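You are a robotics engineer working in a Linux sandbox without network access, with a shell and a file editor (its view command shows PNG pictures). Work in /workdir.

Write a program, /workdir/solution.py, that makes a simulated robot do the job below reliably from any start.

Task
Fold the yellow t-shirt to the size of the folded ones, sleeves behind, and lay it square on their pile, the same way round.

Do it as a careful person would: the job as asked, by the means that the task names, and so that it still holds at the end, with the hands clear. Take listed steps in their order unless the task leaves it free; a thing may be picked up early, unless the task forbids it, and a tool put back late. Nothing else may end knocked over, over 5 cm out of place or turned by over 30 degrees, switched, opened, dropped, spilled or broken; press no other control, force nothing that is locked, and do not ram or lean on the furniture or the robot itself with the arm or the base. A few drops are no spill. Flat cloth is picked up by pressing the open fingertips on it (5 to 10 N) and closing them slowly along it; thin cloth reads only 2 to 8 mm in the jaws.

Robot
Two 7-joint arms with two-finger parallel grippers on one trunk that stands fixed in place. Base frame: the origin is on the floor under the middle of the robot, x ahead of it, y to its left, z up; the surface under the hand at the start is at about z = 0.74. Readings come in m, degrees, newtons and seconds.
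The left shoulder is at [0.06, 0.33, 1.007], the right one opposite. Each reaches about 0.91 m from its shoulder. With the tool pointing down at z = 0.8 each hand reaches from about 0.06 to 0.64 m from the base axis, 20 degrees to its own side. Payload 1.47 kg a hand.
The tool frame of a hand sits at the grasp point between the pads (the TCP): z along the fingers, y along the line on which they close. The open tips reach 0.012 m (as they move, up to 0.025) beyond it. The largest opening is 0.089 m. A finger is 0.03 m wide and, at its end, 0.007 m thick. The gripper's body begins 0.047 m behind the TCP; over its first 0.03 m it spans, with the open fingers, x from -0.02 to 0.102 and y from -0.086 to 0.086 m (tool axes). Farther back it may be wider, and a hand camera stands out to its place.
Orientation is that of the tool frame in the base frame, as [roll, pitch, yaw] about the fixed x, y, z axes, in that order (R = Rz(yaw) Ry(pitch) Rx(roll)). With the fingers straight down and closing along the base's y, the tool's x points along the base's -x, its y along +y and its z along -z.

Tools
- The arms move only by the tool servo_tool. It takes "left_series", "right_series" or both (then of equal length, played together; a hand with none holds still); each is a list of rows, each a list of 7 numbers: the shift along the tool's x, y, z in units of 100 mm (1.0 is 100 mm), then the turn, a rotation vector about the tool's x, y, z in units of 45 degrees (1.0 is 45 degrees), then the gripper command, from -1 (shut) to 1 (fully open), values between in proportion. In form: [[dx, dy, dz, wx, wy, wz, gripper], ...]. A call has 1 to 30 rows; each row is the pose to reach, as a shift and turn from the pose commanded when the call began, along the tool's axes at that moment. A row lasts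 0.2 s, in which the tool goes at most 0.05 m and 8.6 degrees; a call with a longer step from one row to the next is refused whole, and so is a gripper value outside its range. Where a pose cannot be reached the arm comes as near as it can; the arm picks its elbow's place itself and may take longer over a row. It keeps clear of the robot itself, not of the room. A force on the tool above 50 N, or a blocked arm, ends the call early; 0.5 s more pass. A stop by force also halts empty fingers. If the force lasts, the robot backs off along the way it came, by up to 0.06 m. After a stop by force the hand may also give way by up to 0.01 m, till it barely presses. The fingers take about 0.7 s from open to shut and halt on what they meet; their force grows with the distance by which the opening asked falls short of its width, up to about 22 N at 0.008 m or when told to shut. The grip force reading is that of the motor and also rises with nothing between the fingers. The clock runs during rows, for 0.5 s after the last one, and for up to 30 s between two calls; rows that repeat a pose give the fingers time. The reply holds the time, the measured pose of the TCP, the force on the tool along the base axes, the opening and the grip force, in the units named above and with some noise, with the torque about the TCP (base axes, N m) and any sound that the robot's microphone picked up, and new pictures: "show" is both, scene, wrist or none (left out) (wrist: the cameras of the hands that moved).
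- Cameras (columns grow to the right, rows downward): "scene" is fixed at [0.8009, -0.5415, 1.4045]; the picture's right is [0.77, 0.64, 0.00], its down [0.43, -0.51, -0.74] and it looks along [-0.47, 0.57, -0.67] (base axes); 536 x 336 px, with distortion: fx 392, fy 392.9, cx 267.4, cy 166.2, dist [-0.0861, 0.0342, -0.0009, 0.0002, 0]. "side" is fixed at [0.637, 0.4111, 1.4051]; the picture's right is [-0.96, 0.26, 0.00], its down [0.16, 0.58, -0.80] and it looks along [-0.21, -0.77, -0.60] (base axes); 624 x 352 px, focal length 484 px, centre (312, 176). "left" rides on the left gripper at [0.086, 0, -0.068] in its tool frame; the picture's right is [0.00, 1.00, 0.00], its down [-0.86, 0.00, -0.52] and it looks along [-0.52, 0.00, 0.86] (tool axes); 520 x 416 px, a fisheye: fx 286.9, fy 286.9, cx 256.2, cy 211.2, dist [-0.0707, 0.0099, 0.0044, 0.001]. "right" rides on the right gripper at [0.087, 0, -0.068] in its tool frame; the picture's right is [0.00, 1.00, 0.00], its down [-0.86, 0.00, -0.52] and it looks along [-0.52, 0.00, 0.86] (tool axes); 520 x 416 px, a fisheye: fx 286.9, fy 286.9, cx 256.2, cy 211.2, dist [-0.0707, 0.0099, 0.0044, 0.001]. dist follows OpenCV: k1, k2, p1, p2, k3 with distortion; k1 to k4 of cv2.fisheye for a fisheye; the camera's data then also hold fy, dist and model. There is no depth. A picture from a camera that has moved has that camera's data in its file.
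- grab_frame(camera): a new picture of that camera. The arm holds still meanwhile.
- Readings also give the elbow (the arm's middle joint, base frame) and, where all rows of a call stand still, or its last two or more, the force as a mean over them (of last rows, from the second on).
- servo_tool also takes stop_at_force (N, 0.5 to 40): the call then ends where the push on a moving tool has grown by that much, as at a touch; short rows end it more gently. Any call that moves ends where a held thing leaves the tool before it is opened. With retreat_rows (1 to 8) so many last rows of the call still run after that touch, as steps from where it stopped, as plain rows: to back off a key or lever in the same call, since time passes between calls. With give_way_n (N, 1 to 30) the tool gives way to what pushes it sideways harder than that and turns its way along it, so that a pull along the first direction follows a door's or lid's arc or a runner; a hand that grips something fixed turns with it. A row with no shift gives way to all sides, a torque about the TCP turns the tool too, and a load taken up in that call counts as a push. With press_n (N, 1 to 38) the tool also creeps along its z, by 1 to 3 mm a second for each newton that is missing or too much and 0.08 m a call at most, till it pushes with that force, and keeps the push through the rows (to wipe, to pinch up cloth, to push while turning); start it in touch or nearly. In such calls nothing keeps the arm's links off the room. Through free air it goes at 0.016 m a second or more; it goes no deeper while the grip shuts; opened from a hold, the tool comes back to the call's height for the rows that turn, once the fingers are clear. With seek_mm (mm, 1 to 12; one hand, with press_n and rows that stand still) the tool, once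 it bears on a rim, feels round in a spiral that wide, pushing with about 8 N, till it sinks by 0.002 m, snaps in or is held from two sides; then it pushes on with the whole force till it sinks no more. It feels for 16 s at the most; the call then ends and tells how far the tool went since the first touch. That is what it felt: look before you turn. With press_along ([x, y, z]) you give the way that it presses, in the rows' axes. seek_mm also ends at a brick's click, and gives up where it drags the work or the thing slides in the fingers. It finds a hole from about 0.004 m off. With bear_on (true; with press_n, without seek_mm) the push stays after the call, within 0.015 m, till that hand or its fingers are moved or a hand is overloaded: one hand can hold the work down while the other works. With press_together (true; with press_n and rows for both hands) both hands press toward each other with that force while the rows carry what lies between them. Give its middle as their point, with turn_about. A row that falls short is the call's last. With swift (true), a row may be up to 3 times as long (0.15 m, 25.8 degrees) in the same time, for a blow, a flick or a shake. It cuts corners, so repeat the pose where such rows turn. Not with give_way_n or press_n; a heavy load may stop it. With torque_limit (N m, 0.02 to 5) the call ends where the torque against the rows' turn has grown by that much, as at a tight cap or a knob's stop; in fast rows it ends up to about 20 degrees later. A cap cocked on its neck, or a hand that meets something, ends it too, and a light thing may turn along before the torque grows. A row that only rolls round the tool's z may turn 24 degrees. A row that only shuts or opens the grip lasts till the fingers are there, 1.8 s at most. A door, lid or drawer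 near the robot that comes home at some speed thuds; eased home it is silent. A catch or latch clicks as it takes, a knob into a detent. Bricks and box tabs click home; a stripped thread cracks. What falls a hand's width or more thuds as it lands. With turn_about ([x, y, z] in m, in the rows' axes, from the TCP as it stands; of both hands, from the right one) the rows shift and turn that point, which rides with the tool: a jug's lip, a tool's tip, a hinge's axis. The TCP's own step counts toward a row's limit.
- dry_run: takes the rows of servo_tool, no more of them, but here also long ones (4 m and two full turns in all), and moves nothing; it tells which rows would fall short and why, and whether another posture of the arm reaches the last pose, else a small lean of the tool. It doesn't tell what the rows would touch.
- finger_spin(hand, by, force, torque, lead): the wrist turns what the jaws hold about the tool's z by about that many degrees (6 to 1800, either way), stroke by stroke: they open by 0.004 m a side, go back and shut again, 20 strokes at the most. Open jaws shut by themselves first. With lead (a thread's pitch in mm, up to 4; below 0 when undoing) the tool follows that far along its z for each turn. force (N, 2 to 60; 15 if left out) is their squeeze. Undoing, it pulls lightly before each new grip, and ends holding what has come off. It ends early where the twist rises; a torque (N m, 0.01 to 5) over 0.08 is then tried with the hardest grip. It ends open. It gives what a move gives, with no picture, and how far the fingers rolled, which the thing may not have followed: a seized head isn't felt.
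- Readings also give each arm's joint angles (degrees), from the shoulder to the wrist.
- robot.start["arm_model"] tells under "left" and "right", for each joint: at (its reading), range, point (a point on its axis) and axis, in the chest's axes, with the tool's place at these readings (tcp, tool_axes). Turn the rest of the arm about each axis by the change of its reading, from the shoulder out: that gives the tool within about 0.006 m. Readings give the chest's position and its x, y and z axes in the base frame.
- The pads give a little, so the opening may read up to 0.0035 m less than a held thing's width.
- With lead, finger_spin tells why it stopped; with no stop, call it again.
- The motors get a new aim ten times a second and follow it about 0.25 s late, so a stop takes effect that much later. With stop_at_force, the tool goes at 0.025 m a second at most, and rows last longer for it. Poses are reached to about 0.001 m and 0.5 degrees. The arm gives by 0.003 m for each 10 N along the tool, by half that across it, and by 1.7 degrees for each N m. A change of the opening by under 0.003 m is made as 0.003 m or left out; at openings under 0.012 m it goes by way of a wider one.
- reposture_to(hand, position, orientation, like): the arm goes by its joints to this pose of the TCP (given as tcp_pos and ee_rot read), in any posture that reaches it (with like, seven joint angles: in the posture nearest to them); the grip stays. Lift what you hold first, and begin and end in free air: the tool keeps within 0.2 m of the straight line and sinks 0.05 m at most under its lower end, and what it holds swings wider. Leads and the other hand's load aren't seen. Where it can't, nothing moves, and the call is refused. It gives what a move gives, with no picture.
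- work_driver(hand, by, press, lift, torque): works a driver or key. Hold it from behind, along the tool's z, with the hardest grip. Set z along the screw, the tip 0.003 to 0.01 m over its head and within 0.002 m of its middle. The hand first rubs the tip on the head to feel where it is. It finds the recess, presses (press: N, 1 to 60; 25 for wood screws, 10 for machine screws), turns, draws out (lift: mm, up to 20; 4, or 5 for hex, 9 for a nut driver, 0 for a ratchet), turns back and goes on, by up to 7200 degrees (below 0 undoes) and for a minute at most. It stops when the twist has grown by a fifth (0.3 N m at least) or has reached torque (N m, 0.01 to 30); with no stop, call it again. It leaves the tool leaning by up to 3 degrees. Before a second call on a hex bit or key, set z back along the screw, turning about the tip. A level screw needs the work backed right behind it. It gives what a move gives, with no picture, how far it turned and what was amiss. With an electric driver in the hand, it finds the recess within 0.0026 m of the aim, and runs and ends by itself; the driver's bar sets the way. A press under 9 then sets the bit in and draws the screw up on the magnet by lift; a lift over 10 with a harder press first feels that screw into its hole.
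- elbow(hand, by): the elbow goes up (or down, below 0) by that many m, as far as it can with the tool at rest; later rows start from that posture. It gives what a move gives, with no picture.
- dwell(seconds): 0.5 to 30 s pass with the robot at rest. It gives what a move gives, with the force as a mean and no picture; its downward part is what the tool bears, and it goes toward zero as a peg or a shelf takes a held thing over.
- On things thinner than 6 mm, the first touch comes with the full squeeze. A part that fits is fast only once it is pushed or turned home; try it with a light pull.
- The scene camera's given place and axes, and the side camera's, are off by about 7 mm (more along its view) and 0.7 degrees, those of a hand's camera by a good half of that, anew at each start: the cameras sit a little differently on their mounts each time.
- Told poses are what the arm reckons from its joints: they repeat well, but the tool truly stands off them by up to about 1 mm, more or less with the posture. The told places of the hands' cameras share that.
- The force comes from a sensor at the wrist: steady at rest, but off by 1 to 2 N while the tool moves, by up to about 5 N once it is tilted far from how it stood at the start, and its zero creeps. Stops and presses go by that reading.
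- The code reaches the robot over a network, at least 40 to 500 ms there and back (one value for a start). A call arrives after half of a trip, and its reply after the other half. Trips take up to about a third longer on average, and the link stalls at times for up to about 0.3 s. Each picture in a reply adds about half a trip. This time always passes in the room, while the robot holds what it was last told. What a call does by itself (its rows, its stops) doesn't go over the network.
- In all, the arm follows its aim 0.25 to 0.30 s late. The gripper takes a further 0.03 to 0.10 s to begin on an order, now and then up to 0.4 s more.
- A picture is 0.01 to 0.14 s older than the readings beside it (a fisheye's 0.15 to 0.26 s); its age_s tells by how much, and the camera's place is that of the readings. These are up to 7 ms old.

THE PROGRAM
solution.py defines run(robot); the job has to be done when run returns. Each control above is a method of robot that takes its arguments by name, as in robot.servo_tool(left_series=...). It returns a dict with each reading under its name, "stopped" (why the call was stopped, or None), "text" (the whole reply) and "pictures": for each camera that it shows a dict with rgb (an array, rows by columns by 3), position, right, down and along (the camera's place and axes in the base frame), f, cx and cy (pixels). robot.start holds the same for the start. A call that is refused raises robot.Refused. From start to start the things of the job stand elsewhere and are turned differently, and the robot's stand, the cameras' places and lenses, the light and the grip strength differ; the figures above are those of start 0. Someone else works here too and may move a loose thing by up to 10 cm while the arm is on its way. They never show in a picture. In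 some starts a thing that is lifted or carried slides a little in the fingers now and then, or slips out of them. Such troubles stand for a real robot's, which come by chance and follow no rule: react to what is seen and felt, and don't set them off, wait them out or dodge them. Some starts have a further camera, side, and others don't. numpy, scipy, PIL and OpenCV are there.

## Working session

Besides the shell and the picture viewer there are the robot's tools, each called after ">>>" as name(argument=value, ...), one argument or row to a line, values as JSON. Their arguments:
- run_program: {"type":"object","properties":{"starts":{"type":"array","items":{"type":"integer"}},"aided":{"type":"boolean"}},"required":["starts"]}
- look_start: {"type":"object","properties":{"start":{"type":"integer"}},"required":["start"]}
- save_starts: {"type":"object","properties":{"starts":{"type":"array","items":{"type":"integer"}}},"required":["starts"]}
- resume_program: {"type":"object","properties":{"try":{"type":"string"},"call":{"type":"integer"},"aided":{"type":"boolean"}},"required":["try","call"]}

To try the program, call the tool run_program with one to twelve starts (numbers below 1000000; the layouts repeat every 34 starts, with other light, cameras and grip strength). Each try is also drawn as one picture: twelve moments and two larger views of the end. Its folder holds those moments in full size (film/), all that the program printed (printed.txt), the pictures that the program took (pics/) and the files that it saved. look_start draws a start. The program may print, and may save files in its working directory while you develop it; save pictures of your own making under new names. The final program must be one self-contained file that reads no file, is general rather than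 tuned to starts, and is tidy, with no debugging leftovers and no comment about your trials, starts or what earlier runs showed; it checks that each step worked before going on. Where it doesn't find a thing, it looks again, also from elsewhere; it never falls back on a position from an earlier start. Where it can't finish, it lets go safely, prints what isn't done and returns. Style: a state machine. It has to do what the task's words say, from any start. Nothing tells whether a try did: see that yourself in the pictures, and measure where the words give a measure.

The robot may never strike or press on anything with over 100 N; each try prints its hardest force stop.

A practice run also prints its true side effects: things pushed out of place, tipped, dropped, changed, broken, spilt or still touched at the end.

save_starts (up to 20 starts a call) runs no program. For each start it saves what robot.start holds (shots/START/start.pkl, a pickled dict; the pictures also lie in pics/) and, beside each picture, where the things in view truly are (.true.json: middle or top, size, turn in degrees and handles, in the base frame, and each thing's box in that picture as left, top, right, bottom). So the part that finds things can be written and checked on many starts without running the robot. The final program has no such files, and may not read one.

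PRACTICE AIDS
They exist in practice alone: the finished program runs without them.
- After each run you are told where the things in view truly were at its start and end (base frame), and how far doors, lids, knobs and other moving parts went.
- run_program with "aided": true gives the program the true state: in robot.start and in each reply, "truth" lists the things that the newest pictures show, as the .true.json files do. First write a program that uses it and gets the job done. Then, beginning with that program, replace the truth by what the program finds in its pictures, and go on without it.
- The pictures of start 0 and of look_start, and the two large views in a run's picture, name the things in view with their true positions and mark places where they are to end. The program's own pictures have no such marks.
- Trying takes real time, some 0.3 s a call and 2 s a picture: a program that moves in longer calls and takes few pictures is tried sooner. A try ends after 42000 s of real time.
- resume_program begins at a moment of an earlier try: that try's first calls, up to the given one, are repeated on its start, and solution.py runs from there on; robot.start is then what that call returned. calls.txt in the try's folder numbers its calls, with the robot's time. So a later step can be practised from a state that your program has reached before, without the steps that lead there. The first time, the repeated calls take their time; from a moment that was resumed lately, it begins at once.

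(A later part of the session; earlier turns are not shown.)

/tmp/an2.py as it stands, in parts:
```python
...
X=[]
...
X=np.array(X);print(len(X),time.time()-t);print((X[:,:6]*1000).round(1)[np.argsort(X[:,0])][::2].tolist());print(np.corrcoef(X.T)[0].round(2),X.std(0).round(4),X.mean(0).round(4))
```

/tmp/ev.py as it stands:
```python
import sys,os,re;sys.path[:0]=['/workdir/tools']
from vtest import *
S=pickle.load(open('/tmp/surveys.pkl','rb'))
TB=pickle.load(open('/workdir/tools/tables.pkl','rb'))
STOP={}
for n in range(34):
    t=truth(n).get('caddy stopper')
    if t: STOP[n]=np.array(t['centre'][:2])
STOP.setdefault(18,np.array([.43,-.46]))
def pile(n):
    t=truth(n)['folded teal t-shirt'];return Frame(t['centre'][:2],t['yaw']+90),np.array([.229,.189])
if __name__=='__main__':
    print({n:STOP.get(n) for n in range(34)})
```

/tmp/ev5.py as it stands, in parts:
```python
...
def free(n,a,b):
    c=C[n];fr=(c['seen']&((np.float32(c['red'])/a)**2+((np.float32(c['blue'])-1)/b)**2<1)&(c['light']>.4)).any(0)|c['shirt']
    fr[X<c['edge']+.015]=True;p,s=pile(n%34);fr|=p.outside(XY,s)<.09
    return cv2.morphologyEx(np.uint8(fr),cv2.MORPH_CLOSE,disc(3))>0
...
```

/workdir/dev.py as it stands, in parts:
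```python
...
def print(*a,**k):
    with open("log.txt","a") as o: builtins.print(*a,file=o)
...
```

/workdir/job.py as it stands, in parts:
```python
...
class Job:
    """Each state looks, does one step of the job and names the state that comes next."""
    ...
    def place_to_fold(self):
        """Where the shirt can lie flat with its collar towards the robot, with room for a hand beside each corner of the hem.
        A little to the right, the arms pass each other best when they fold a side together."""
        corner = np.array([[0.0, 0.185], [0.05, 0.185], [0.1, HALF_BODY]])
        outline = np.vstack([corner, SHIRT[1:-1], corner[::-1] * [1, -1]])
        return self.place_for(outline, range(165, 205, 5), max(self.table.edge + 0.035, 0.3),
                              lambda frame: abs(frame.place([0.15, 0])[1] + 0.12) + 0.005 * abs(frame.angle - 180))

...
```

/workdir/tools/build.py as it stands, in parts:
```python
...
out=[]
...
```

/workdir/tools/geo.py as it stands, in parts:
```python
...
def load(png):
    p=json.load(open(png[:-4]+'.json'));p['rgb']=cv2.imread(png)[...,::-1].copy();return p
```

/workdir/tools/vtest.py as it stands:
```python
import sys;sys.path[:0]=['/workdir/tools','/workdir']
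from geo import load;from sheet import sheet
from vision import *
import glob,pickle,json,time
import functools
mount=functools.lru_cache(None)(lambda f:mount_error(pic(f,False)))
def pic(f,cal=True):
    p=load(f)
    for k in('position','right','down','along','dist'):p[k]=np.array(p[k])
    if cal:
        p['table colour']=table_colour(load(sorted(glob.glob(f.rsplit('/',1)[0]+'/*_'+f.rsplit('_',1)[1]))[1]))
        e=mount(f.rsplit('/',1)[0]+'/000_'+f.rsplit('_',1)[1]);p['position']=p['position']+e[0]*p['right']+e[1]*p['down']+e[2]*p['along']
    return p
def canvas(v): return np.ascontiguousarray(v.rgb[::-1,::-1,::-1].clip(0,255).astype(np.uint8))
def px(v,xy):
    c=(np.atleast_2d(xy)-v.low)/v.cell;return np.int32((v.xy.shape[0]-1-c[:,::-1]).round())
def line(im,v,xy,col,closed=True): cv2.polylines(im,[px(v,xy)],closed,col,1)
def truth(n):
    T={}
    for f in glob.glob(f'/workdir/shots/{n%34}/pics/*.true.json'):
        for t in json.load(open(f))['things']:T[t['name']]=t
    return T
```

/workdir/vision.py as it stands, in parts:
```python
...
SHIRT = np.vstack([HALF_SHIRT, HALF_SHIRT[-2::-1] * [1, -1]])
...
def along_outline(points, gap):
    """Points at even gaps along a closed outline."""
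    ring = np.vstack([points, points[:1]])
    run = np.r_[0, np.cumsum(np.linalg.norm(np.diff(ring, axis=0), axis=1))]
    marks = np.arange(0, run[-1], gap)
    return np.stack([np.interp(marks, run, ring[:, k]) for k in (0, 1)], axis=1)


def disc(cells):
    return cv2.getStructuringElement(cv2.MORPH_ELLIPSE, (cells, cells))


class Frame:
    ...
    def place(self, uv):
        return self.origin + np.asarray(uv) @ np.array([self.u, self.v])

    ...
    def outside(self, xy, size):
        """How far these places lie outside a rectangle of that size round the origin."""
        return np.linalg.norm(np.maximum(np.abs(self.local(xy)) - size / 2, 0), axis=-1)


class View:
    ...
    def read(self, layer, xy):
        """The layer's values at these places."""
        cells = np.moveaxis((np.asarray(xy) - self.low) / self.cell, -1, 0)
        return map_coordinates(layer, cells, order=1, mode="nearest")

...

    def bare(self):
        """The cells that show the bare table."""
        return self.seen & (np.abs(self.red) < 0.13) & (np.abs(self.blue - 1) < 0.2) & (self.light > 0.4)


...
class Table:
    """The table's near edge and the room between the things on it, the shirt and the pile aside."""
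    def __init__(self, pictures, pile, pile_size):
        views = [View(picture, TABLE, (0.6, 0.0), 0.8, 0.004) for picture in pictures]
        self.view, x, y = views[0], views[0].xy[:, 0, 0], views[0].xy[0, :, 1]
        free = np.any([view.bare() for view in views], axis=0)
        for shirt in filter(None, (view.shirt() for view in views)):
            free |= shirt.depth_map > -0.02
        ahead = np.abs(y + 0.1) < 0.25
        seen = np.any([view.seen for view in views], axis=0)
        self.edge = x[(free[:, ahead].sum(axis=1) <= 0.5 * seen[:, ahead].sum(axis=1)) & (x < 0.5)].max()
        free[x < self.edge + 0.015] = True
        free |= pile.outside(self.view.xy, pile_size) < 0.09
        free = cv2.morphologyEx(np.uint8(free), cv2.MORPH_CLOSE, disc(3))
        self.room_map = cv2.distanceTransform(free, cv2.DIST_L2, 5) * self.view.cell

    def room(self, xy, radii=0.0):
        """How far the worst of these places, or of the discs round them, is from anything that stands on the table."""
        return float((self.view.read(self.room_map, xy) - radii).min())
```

View /workdir/v/rm.png

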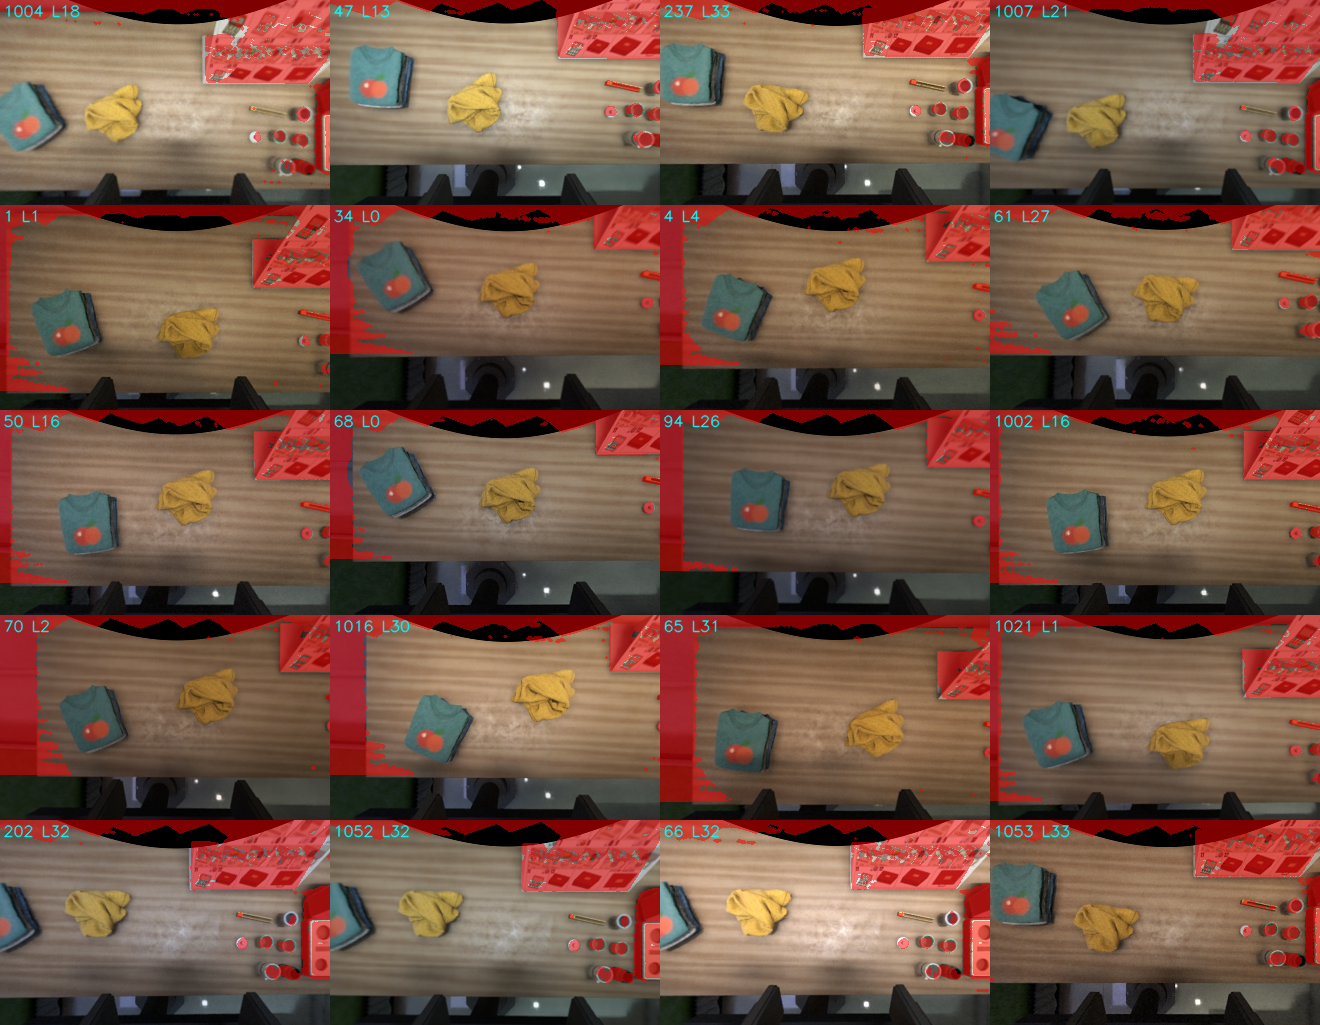

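```bash
cd /workdir && python3 - <<'E'
import re
s=open('vision.py').read()
old='''    def bare(self):
        """The cells that show the bare table."""
        return self.seen & (np.abs(self.red) < 0.13) & (np.abs(self.blue - 1) < 0.2) & (self.light > 0.4)
'''
new=old+'''
    def surely_bare(self):
        """The cells so close to the table's colour that nothing white or wooden can stand there."""
        return self.bare() & (np.hypot(self.red / 0.07, (self.blue - 1) / 0.09) < 1)
'''
assert old in s
s=s.replace(old,new)
old='free = np.any([view.bare() for view in views], axis=0)'
assert old in s
s=s.replace(old,'free = np.any([view.surely_bare() for view in views], axis=0)')
open('vision.py','w').write(s)
E
cat > /tmp/ev8.py <<'E'
import sys;sys.path[:0]=['/tmp']
from ev import *
import job,copy
C=pickle.load(open('/tmp/cells.pkl','rb'));ST=pickle.load(open('/workdir/tools/stands.pkl','rb'))
def true_room(n,xy):
    x0,y0=ST[n%34];xy=np.atleast_2d(xy)
    d=np.hypot(np.maximum(np.maximum(x0-xy[:,0],xy[:,0]-x0-.2),0),np.maximum(xy[:,1]-y0,0))
    for c,r in[((x0-.22,y0-.204),.022),((x0-.324,y0-.281),.035),((x0-.11,y0-.2),.008)]: d=np.minimum(d,np.linalg.norm(xy-c,axis=1)-r)
    return d.min()
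NEW={};OLD={}
for n in sorted(S,key=lambda n:(n%34,n)):
    T=Table(S[n],*pile(n));O=copy.copy(T);O.room_map,O.edge=C[n]['room'],C[n]['edge'];out=[]
    for t in(O,T):
        J=job.Job.__new__(job.Job);J.table=t;J.pile,J.pile_size=pile(n)
        p=J.place_to_fold();out.append(f'{p.origin.round(2)} {p.angle:.0f} room {true_room(n,p.place(along_outline(SHIRT,.01))):.3f} pile {J.pile.outside(p.place(along_outline(SHIRT,.01)),J.pile_size).min():.3f}')
        t.view=copy.copy(t.view)
        for k in('xy','rgb','red','blue','light','seen','print_colour'): t.view.__dict__.pop(k,None)
    NEW[n],OLD[n]=T,O
    if out[0]!=out[1] or abs(T.edge-O.edge)>.001: print(f'L{n%34} {n} edge {O.edge:.3f} {T.edge:.3f} |',out[0],'|',out[1])
pickle.dump(NEW,open('/workdir/tools/tables_new.pkl','wb'));pickle.dump(OLD,open('/workdir/tools/tables_old.pkl','wb'))
E
time python3 /tmp/ev8.py
```

```text
L0 0 edge 0.368 0.372 | [ 0.77 -0.11] 200 room 0.226 pile 0.111 | [ 0.77 -0.1 ] 200 room 0.235 pile 0.101
L0 34 edge 0.368 0.372 | [ 0.77 -0.11] 200 room 0.226 pile 0.111 | [ 0.77 -0.08] 195 room 0.262 pile 0.076
L0 68 edge 0.368 0.372 | [ 0.77 -0.11] 200 room 0.226 pile 0.111 | [ 0.77 -0.1 ] 200 room 0.235 pile 0.101
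L0 170 edge 0.368 0.372 | [ 0.77 -0.1 ] 200 room 0.235 pile 0.102 | [ 0.77 -0.1 ] 200 room 0.235 pile 0.101
L0 204 edge 0.364 0.368 | [ 0.77 -0.11] 200 room 0.225 pile 0.111 | [ 0.77 -0.09] 195 room 0.253 pile 0.086
L0 1020 edge 0.368 0.372 | [ 0.77 -0.11] 200 room 0.226 pile 0.111 | [ 0.77 -0.09] 200 room 0.245 pile 0.091
L0 1054 edge 0.368 0.372 | [ 0.77 -0.1 ] 200 room 0.235 pile 0.102 | [ 0.77 -0.1 ] 200 room 0.235 pile 0.101
L1 1 edge 0.220 0.224 | [ 0.71 -0.17] 180 room 0.130 pile 0.081 | [ 0.71 -0.17] 180 room 0.130 pile 0.081
L1 1021 edge 0.220 0.224 | [ 0.71 -0.17] 180 room 0.130 pile 0.081 | [ 0.71 -0.17] 180 room 0.130 pile 0.081
L2 2 edge 0.320 0.324 | [ 0.76 -0.14] 200 room 0.221 pile 0.087 | [ 0.76 -0.14] 200 room 0.221 pile 0.087
L2 70 edge 0.324 0.328 | [ 0.76 -0.14] 200 room 0.221 pile 0.087 | [ 0.74 -0.15] 195 room 0.238 pile 0.074
L2 1022 edge 0.316 0.320 | [ 0.76 -0.14] 200 room 0.221 pile 0.087 | [ 0.75 -0.14] 195 room 0.246 pile 0.062
L3 37 edge 0.220 0.220 | [ 0.73 -0.08] 180 room 0.120 pile 0.137 | [ 0.73 -0.07] 180 room 0.130 pile 0.127
L3 1023 edge 0.220 0.224 | [ 0.73 -0.08] 180 room 0.120 pile 0.137 | [ 0.73 -0.08] 180 room 0.120 pile 0.137
L4 4 edge 0.324 0.324 | [ 0.75 -0.14] 195 room 0.198 pile 0.102 | [ 0.75 -0.13] 190 room 0.215 pile 0.086
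L6 6 edge 0.364 0.368 | [ 0.77 -0.05] 190 room 0.101 pile 0.109 | [ 0.77 -0.04] 185 room 0.112 pile 0.092
L6 40 edge 0.368 0.372 | [ 0.77 -0.06] 190 room 0.091 pile 0.119 | [ 0.77 -0.05] 190 room 0.101 pile 0.109
L7 7 edge 0.272 0.276 | [ 0.71 -0.16] 180 room 0.090 pile 0.066 | [ 0.71 -0.16] 180 room 0.090 pile 0.066
L7 41 edge 0.272 0.272 | [ 0.71 -0.16] 180 room 0.090 pile 0.066 | [ 0.72 -0.15] 180 room 0.100 pile 0.054
L8 178 edge 0.220 0.224 | [ 0.69 -0.2 ] 180 room 0.150 pile 0.082 | [ 0.69 -0.2 ] 180 room 0.150 pile 0.082
L9 9 edge 0.368 0.372 | [ 0.77 -0.06] 190 room 0.091 pile 0.106 | [ 0.77 -0.05] 190 room 0.101 pile 0.095
L10 10 edge 0.272 0.276 | [ 0.71 -0.16] 180 room 0.190 pile 0.082 | [ 0.71 -0.16] 180 room 0.190 pile 0.082
L11 11 edge 0.220 0.220 | [ 0.73 -0.1 ] 180 room 0.100 pile 0.214 | [ 0.73 -0.09] 180 room 0.110 pile 0.205
L13 47 edge 0.316 0.320 | [ 0.75 -0.1 ] 185 room 0.099 pile 0.170 | [ 0.76 -0.07] 185 room 0.128 pile 0.139
L13 183 edge 0.316 0.320 | [ 0.75 -0.09] 185 room 0.109 pile 0.159 | [ 0.76 -0.08] 185 room 0.118 pile 0.149
L13 217 edge 0.320 0.324 | [ 0.76 -0.09] 190 room 0.103 pile 0.161 | [ 0.77 -0.08] 190 room 0.113 pile 0.151
L14 14 edge 0.216 0.220 | [ 0.73 -0.08] 180 room 0.120 pile 0.072 | [ 0.73 -0.08] 180 room 0.120 pile 0.072
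L14 184 edge 0.216 0.220 | [ 0.73 -0.09] 180 room 0.110 pile 0.082 | [ 0.73 -0.08] 180 room 0.120 pile 0.072
L14 1000 edge 0.224 0.224 | [ 0.73 -0.09] 180 room 0.110 pile 0.082 | [ 0.73 -0.08] 180 room 0.120 pile 0.072
L15 15 edge 0.220 0.224 | [ 0.73 -0.1 ] 180 room 0.100 pile 0.082 | [ 0.73 -0.09] 180 room 0.110 pile 0.073
L15 1001 edge 0.220 0.224 | [ 0.73 -0.09] 180 room 0.110 pile 0.073 | [ 0.73 -0.09] 180 room 0.110 pile 0.073
L16 186 edge 0.268 0.272 | [ 0.72 -0.17] 190 room 0.121 pile 0.085 | [ 0.72 -0.17] 190 room 0.121 pile 0.085
L16 1002 edge 0.272 0.276 | [ 0.72 -0.17] 190 room 0.121 pile 0.085 | [ 0.71 -0.18] 185 room 0.118 pile 0.069
L17 187 edge 0.220 0.220 | [0.73 0.02] 190 room 0.102 pile 0.091 | [0.73 0.03] 190 room 0.112 pile 0.081
L17 1003 edge 0.220 0.224 | [0.73 0.02] 190 room 0.102 pile 0.091 | [0.73 0.03] 190 room 0.112 pile 0.081
L18 18 edge 0.220 0.224 | [0.73 0.02] 185 room 0.112 pile 0.080 | [0.73 0.02] 185 room 0.112 pile 0.080
L18 52 edge 0.220 0.220 | [0.73 0.01] 185 room 0.102 pile 0.089 | [0.73 0.02] 185 room 0.112 pile 0.080
L18 1004 edge 0.216 0.220 | [ 0.71 -0.13] 170 room 0.000 pile 0.125 | [0.73 0.02] 185 room 0.112 pile 0.080
L19 19 edge 0.364 0.368 | [ 0.77 -0.08] 195 room 0.166 pile 0.189 | [ 0.77 -0.08] 195 room 0.166 pile 0.189
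L19 1005 edge 0.364 0.368 | [ 0.77 -0.08] 195 room 0.166 pile 0.189 | [ 0.77 -0.08] 195 room 0.166 pile 0.189
L22 22 edge 0.220 0.224 | [ 0.73 -0.13] 180 room 0.120 pile 0.072 | [ 0.73 -0.11] 185 room 0.132 pile 0.081
L22 1008 edge 0.216 0.220 | [ 0.72 -0.14] 180 room 0.110 pile 0.082 | [ 0.73 -0.13] 180 room 0.120 pile 0.072
L24 24 edge 0.368 0.372 | [ 0.77 -0.08] 195 room 0.214 pile 0.106 | [ 0.77 -0.08] 195 room 0.214 pile 0.106
L25 25 edge 0.364 0.368 | [ 0.77 -0.06] 190 room 0.091 pile 0.164 | [ 0.78 -0.03] 185 room 0.121 pile 0.129
L25 195 edge 0.368 0.372 | [ 0.77 -0.06] 190 room 0.091 pile 0.164 | [ 0.77 -0.03] 185 room 0.121 pile 0.129
L26 60 edge 0.320 0.324 | [ 0.72 -0.2 ] 200 room 0.140 pile 0.095 | [ 0.73 -0.19] 200 room 0.148 pile 0.084
L26 1012 edge 0.324 0.328 | [ 0.73 -0.19] 200 room 0.148 pile 0.084 | [ 0.73 -0.19] 200 room 0.148 pile 0.084
L27 27 edge 0.368 0.372 | [ 0.77 -0.1 ] 200 room 0.141 pile 0.085 | [ 0.77 -0.1 ] 200 room 0.141 pile 0.085
L27 61 edge 0.368 0.372 | [ 0.77 -0.1 ] 200 room 0.141 pile 0.085 | [ 0.77 -0.09] 195 room 0.157 pile 0.056
L27 95 edge 0.364 0.368 | [ 0.77 -0.1 ] 200 room 0.141 pile 0.086 | [ 0.77 -0.1 ] 200 room 0.141 pile 0.085
L27 1013 edge 0.372 0.376 | [ 0.77 -0.1 ] 200 room 0.141 pile 0.085 | [ 0.77 -0.1 ] 200 room 0.141 pile 0.085
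L28 28 edge 0.268 0.272 | [ 0.72 -0.15] 180 room 0.200 pile 0.084 | [ 0.72 -0.15] 180 room 0.200 pile 0.084
L28 1014 edge 0.268 0.272 | [ 0.72 -0.15] 180 room 0.200 pile 0.084 | [ 0.72 -0.15] 180 room 0.200 pile 0.084
L29 29 edge 0.268 0.272 | [ 0.72 -0.19] 195 room 0.095 pile 0.080 | [ 0.73 -0.17] 200 room 0.104 pile 0.087
L29 97 edge 0.272 0.272 | [ 0.73 -0.17] 200 room 0.104 pile 0.087 | [ 0.73 -0.16] 200 room 0.113 pile 0.077
L29 1015 edge 0.272 0.272 | [ 0.72 -0.19] 195 room 0.095 pile 0.080 | [ 0.73 -0.17] 200 room 0.104 pile 0.087
L30 98 edge 0.320 0.324 | [ 0.71 -0.22] 200 room 0.173 pile 0.070 | [ 0.71 -0.22] 200 room 0.173 pile 0.070
L30 200 edge 0.320 0.324 | [ 0.71 -0.22] 200 room 0.173 pile 0.070 | [ 0.71 -0.22] 200 room 0.173 pile 0.070
L30 1016 edge 0.324 0.328 | [ 0.71 -0.22] 200 room 0.173 pile 0.070 | [ 0.71 -0.22] 200 room 0.173 pile 0.070
L31 65 edge 0.216 0.220 | [ 0.69 -0.2 ] 180 room 0.200 pile 0.075 | [ 0.69 -0.2 ] 180 room 0.200 pile 0.075
L31 1017 edge 0.224 0.228 | [ 0.69 -0.2 ] 180 room 0.200 pile 0.075 | [ 0.69 -0.2 ] 180 room 0.200 pile 0.075
L32 32 edge 0.272 0.276 | [0.74 0.07] 180 room 0.120 pile 0.116 | [0.74 0.08] 180 room 0.130 pile 0.105
L32 100 edge 0.276 0.276 | [0.74 0.07] 180 room 0.120 pile 0.114 | [0.74 0.08] 180 room 0.130 pile 0.105
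L32 134 edge 0.268 0.272 | [ 0.7  -0.14] 170 room 0.010 pile 0.249 | [0.74 0.05] 180 room 0.100 pile 0.134
L32 202 edge 0.272 0.272 | [0.74 0.06] 180 room 0.110 pile 0.125 | [0.74 0.08] 180 room 0.130 pile 0.107
L32 236 edge 0.272 0.272 | [0.74 0.07] 180 room 0.120 pile 0.116 | [0.74 0.08] 180 room 0.130 pile 0.107
L32 270 edge 0.272 0.272 | [0.74 0.06] 180 room 0.110 pile 0.125 | [0.74 0.07] 180 room 0.120 pile 0.116
L32 304 edge 0.272 0.276 | [0.74 0.06] 180 room 0.110 pile 0.125 | [0.74 0.07] 180 room 0.120 pile 0.114
L32 338 edge 0.272 0.276 | [0.74 0.06] 180 room 0.110 pile 0.125 | [0.74 0.07] 180 room 0.120 pile 0.114
L32 372 edge 0.272 0.276 | [ 0.7  -0.12] 165 room 0.020 pile 0.198 | [0.74 0.07] 180 room 0.120 pile 0.114
L32 406 edge 0.272 0.272 | [0.74 0.07] 180 room 0.120 pile 0.116 | [0.74 0.08] 180 room 0.130 pile 0.107
L32 440 edge 0.268 0.272 | [0.73 0.06] 180 room 0.110 pile 0.127 | [0.74 0.07] 180 room 0.120 pile 0.116
L32 508 edge 0.272 0.272 | [ 0.7  -0.12] 165 room 0.020 pile 0.198 | [0.74 0.07] 180 room 0.120 pile 0.116
L32 1018 edge 0.276 0.276 | [0.74 0.07] 180 room 0.120 pile 0.114 | [0.74 0.08] 180 room 0.130 pile 0.105
L32 1052 edge 0.268 0.268 | [0.73 0.06] 180 room 0.110 pile 0.127 | [0.73 0.07] 180 room 0.120 pile 0.118
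L33 33 edge 0.320 0.324 | [0.78 0.01] 180 room 0.110 pile 0.098 | [0.77 0.02] 180 room 0.120 pile 0.091
L33 67 edge 0.324 0.328 | [0.77 0.02] 180 room 0.120 pile 0.091 | [0.77 0.02] 180 room 0.120 pile 0.091
L33 101 edge 0.320 0.324 | [0.78 0.01] 180 room 0.110 pile 0.098 | [0.77 0.02] 180 room 0.120 pile 0.091
L33 203 edge 0.324 0.324 | [0.78 0.01] 180 room 0.110 pile 0.098 | [0.77 0.02] 180 room 0.120 pile 0.091
L33 237 edge 0.320 0.324 | [ 0.75 -0.08] 180 room 0.020 pile 0.190 | [0.77 0.02] 180 room 0.120 pile 0.091
L33 1019 edge 0.316 0.320 | [0.77 0.02] 180 room 0.120 pile 0.091 | [0.77 0.02] 180 room 0.120 pile 0.091
real	0m21.777s
user	0m21.080s
sys	0m1.939s
```

```bash
cd /workdir && cat > /tmp/ev9.py <<'E'
import sys;sys.path[:0]=['/tmp']
from ev5 import *
ST=pickle.load(open('/workdir/tools/stands.pkl','rb'))
for n in (34,204,70,1022,4,61,22,1002,1016,25,41,97):
    c=C[n];x0,y0=ST[n%34];e=c['edge'];f=free(n,.07,.09)
    work=(X>e)&(X<e+.66)&(Y<.2)&(Y>y0+.03)&(c['room']>0)&~f
    out=[]
    for k in range(4):
        m=work&c['seen'][k]
        if m.sum(): out.append((int(m.sum()),*[round(float(np.median(np.float32(c[q][k][m]))),2) for q in('red','blue','light')]))
    print(n,work.sum(),'x',np.percentile(X[work],[0,20,50,90]).round(2) if work.any() else '',out)
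for n in (1004,47,237,1007,202,66):
    c=C[n];x0,y0=ST[n%34];m=(np.abs(X-x0+.11)<.03)&(np.abs(Y-y0+.23)<.04)
    print('tongs',n,[round(float(np.percentile(np.float32(c['blue'][k][m]),5)),2) for k in(1,3)])
E
python3 /tmp/ev9.py
```

```text
34 212 x [0.87 0.92 0.92 0.93] [(46, 0.06, 0.94, 0.93), (163, 0.06, 0.93, 0.93), (6, 0.05, 0.93, 0.96)]
204 69 x [0.9  0.91 0.92 0.95] [(16, 0.06, 0.94, 0.93), (13, 0.06, 0.94, 0.85), (39, 0.05, 0.92, 0.93)]
70 35 x [0.88 0.88 0.89 0.92] [(19, 0.04, 0.92, 0.93), (24, 0.05, 0.92, 0.88)]
1022 76 x [0.86 0.88 0.93 0.95] [(13, 0.06, 0.93, 0.83), (31, 0.07, 0.94, 0.76), (30, 0.05, 0.92, 0.88), (17, 0.05, 0.93, 0.91)]
4 262 x [0.82 0.88 0.93 0.95] [(86, 0.06, 0.94, 0.85), (84, 0.06, 0.94, 0.82), (134, 0.06, 0.93, 0.9), (68, 0.06, 0.92, 0.91)]
61 309 x [0.87 0.92 0.93 0.94] [(192, 0.06, 0.93, 0.9), (39, 0.06, 0.93, 0.88), (103, 0.05, 0.92, 0.93), (3, 0.06, 0.93, 0.93)]
22 27 x [0.86 0.87 0.87 0.88] [(27, 0.06, 0.93, 0.82), (13, 0.07, 0.93, 0.76), (27, 0.06, 0.93, 0.83), (8, 0.07, 0.93, 0.83)]
1002 98 x [0.82 0.88 0.92 0.93] [(31, 0.05, 0.92, 0.84), (17, 0.06, 0.93, 0.88), (61, 0.05, 0.93, 0.82), (23, 0.05, 0.93, 0.88)]
1016 242 x [0.87 0.88 0.89 0.94] [(40, 0.05, 0.93, 0.91), (15, 0.06, 0.94, 0.89), (196, 0.05, 0.93, 0.93), (60, 0.05, 0.92, 0.92)]
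25 39 x [0.91 0.92 0.92 0.94] [(28, 0.04, 0.92, 0.94), (10, 0.05, 0.93, 0.89), (1, 0.04, 0.92, 0.95)]
41 13 x [0.92 0.93 0.93 0.93] [(13, 0.06, 0.94, 0.81)]
97 58 x [0.86 0.88 0.92 0.93] [(8, 0.06, 0.94, 0.82), (34, 0.06, 0.93, 0.85), (15, 0.05, 0.93, 0.87)]
tongs 1004 [0.9, 0.82]
tongs 47 [0.8, 0.74]
tongs 237 [0.79, 0.74]
tongs 1007 [0.9, 0.81]
tongs 202 [0.89, 0.8]
tongs 66 [0.88, 0.81]
```

```bash
cd /workdir && cat > /tmp/ev10.py <<'E'
import sys;sys.path[:0]=['/tmp']
from ev5 import *
ST=pickle.load(open('/workdir/tools/stands.pkl','rb'))
PM={n:(lambda p,s:p.outside(XY,s)<.09)(*pile(n)) for n in range(34)}
def box(n,r0,r1,b0,b1):
    c=C[n];r,b=c['red'],c['blue'];fr=(c['seen']&(r>r0)&(r<r1)&(b>b0)&(b<b1)&(c['light']>.4)).any(0)|c['shirt']
    fr[X<c['edge']+.015]=True;fr|=PM[n%34]
    return cv2.morphologyEx(np.uint8(fr),cv2.MORPH_CLOSE,disc(3))>0
def rate(n,room):
    x0,y0=ST[n%34];e=C[n]['edge'];rd=lambda p:room[int(round((p[0]+.2)/.004)),int(round((p[1]+.8)/.004))]
    miss=max(rd(p) for p in [(x0+.004,y0-.004),(x0+.05,y0-.004),(x0+.1,y0-.004),(x0+.004,y0-.05),(x0+.004,y0-.1)])
    work=(X>e)&(X<min(e+.66,.92))&(Y<.2)&((Y>y0+.03)|((X<x0-.02)&(Y>y0-.16)))&(C[n]['room']>.008)
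    return miss,rd((x0-.22,y0-.204)),rd((x0-.11,y0-.2)),(room[work]==0).sum()
dist=lambda f:cv2.distanceTransform(np.uint8(f),cv2.DIST_L2,5)*.004
for k in[(-.07,.13,.8,1.09),(-.07,.11,.88,1.08),(-.06,.11,.88,1.08),(-.06,.1,.9,1.08),(-.06,.12,.88,1.07),(-.05,.11,.89,1.07),(-.08,.12,.88,1.07)]:
    r={n:rate(n,dist(box(n,*k))) for n in C};A=np.array(list(r.values()));N=np.array(list(r))
    print(k,'stand miss',np.percentile(A[:,0],[50,90,100]).round(3),'| stopper',A[:,1].max().round(3),'| tongs miss',(A[:,2]>.02).sum(),'| false',{int(n):int(c) for n,c in zip(N,A[:,3]) if c})
E
python3 /tmp/ev10.py
```

```text
(-0.07, 0.13, 0.8, 1.09) stand miss [0.006 0.012 0.021] | stopper 0.006 | tongs miss 47 | false {}
(-0.07, 0.11, 0.88, 1.08) stand miss [0.006 0.011 0.021] | stopper 0.004 | tongs miss 16 | false {34: 5}
(-0.06, 0.11, 0.88, 1.08) stand miss [0.004 0.009 0.02 ] | stopper 0.004 | tongs miss 16 | false {34: 5}
(-0.06, 0.1, 0.9, 1.08) stand miss [0.004 0.009 0.02 ] | stopper 0.004 | tongs miss 2 | false {34: 5}
(-0.06, 0.12, 0.88, 1.07) stand miss [0.004 0.009 0.018] | stopper 0.004 | tongs miss 16 | false {34: 15}
(-0.05, 0.11, 0.89, 1.07) stand miss [0.004 0.009 0.017] | stopper 0.004 | tongs miss 8 | false {34: 15}
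(-0.08, 0.12, 0.88, 1.07) stand miss [0.006 0.011 0.018] | stopper 0.004 | tongs miss 16 | false {34: 15}
```

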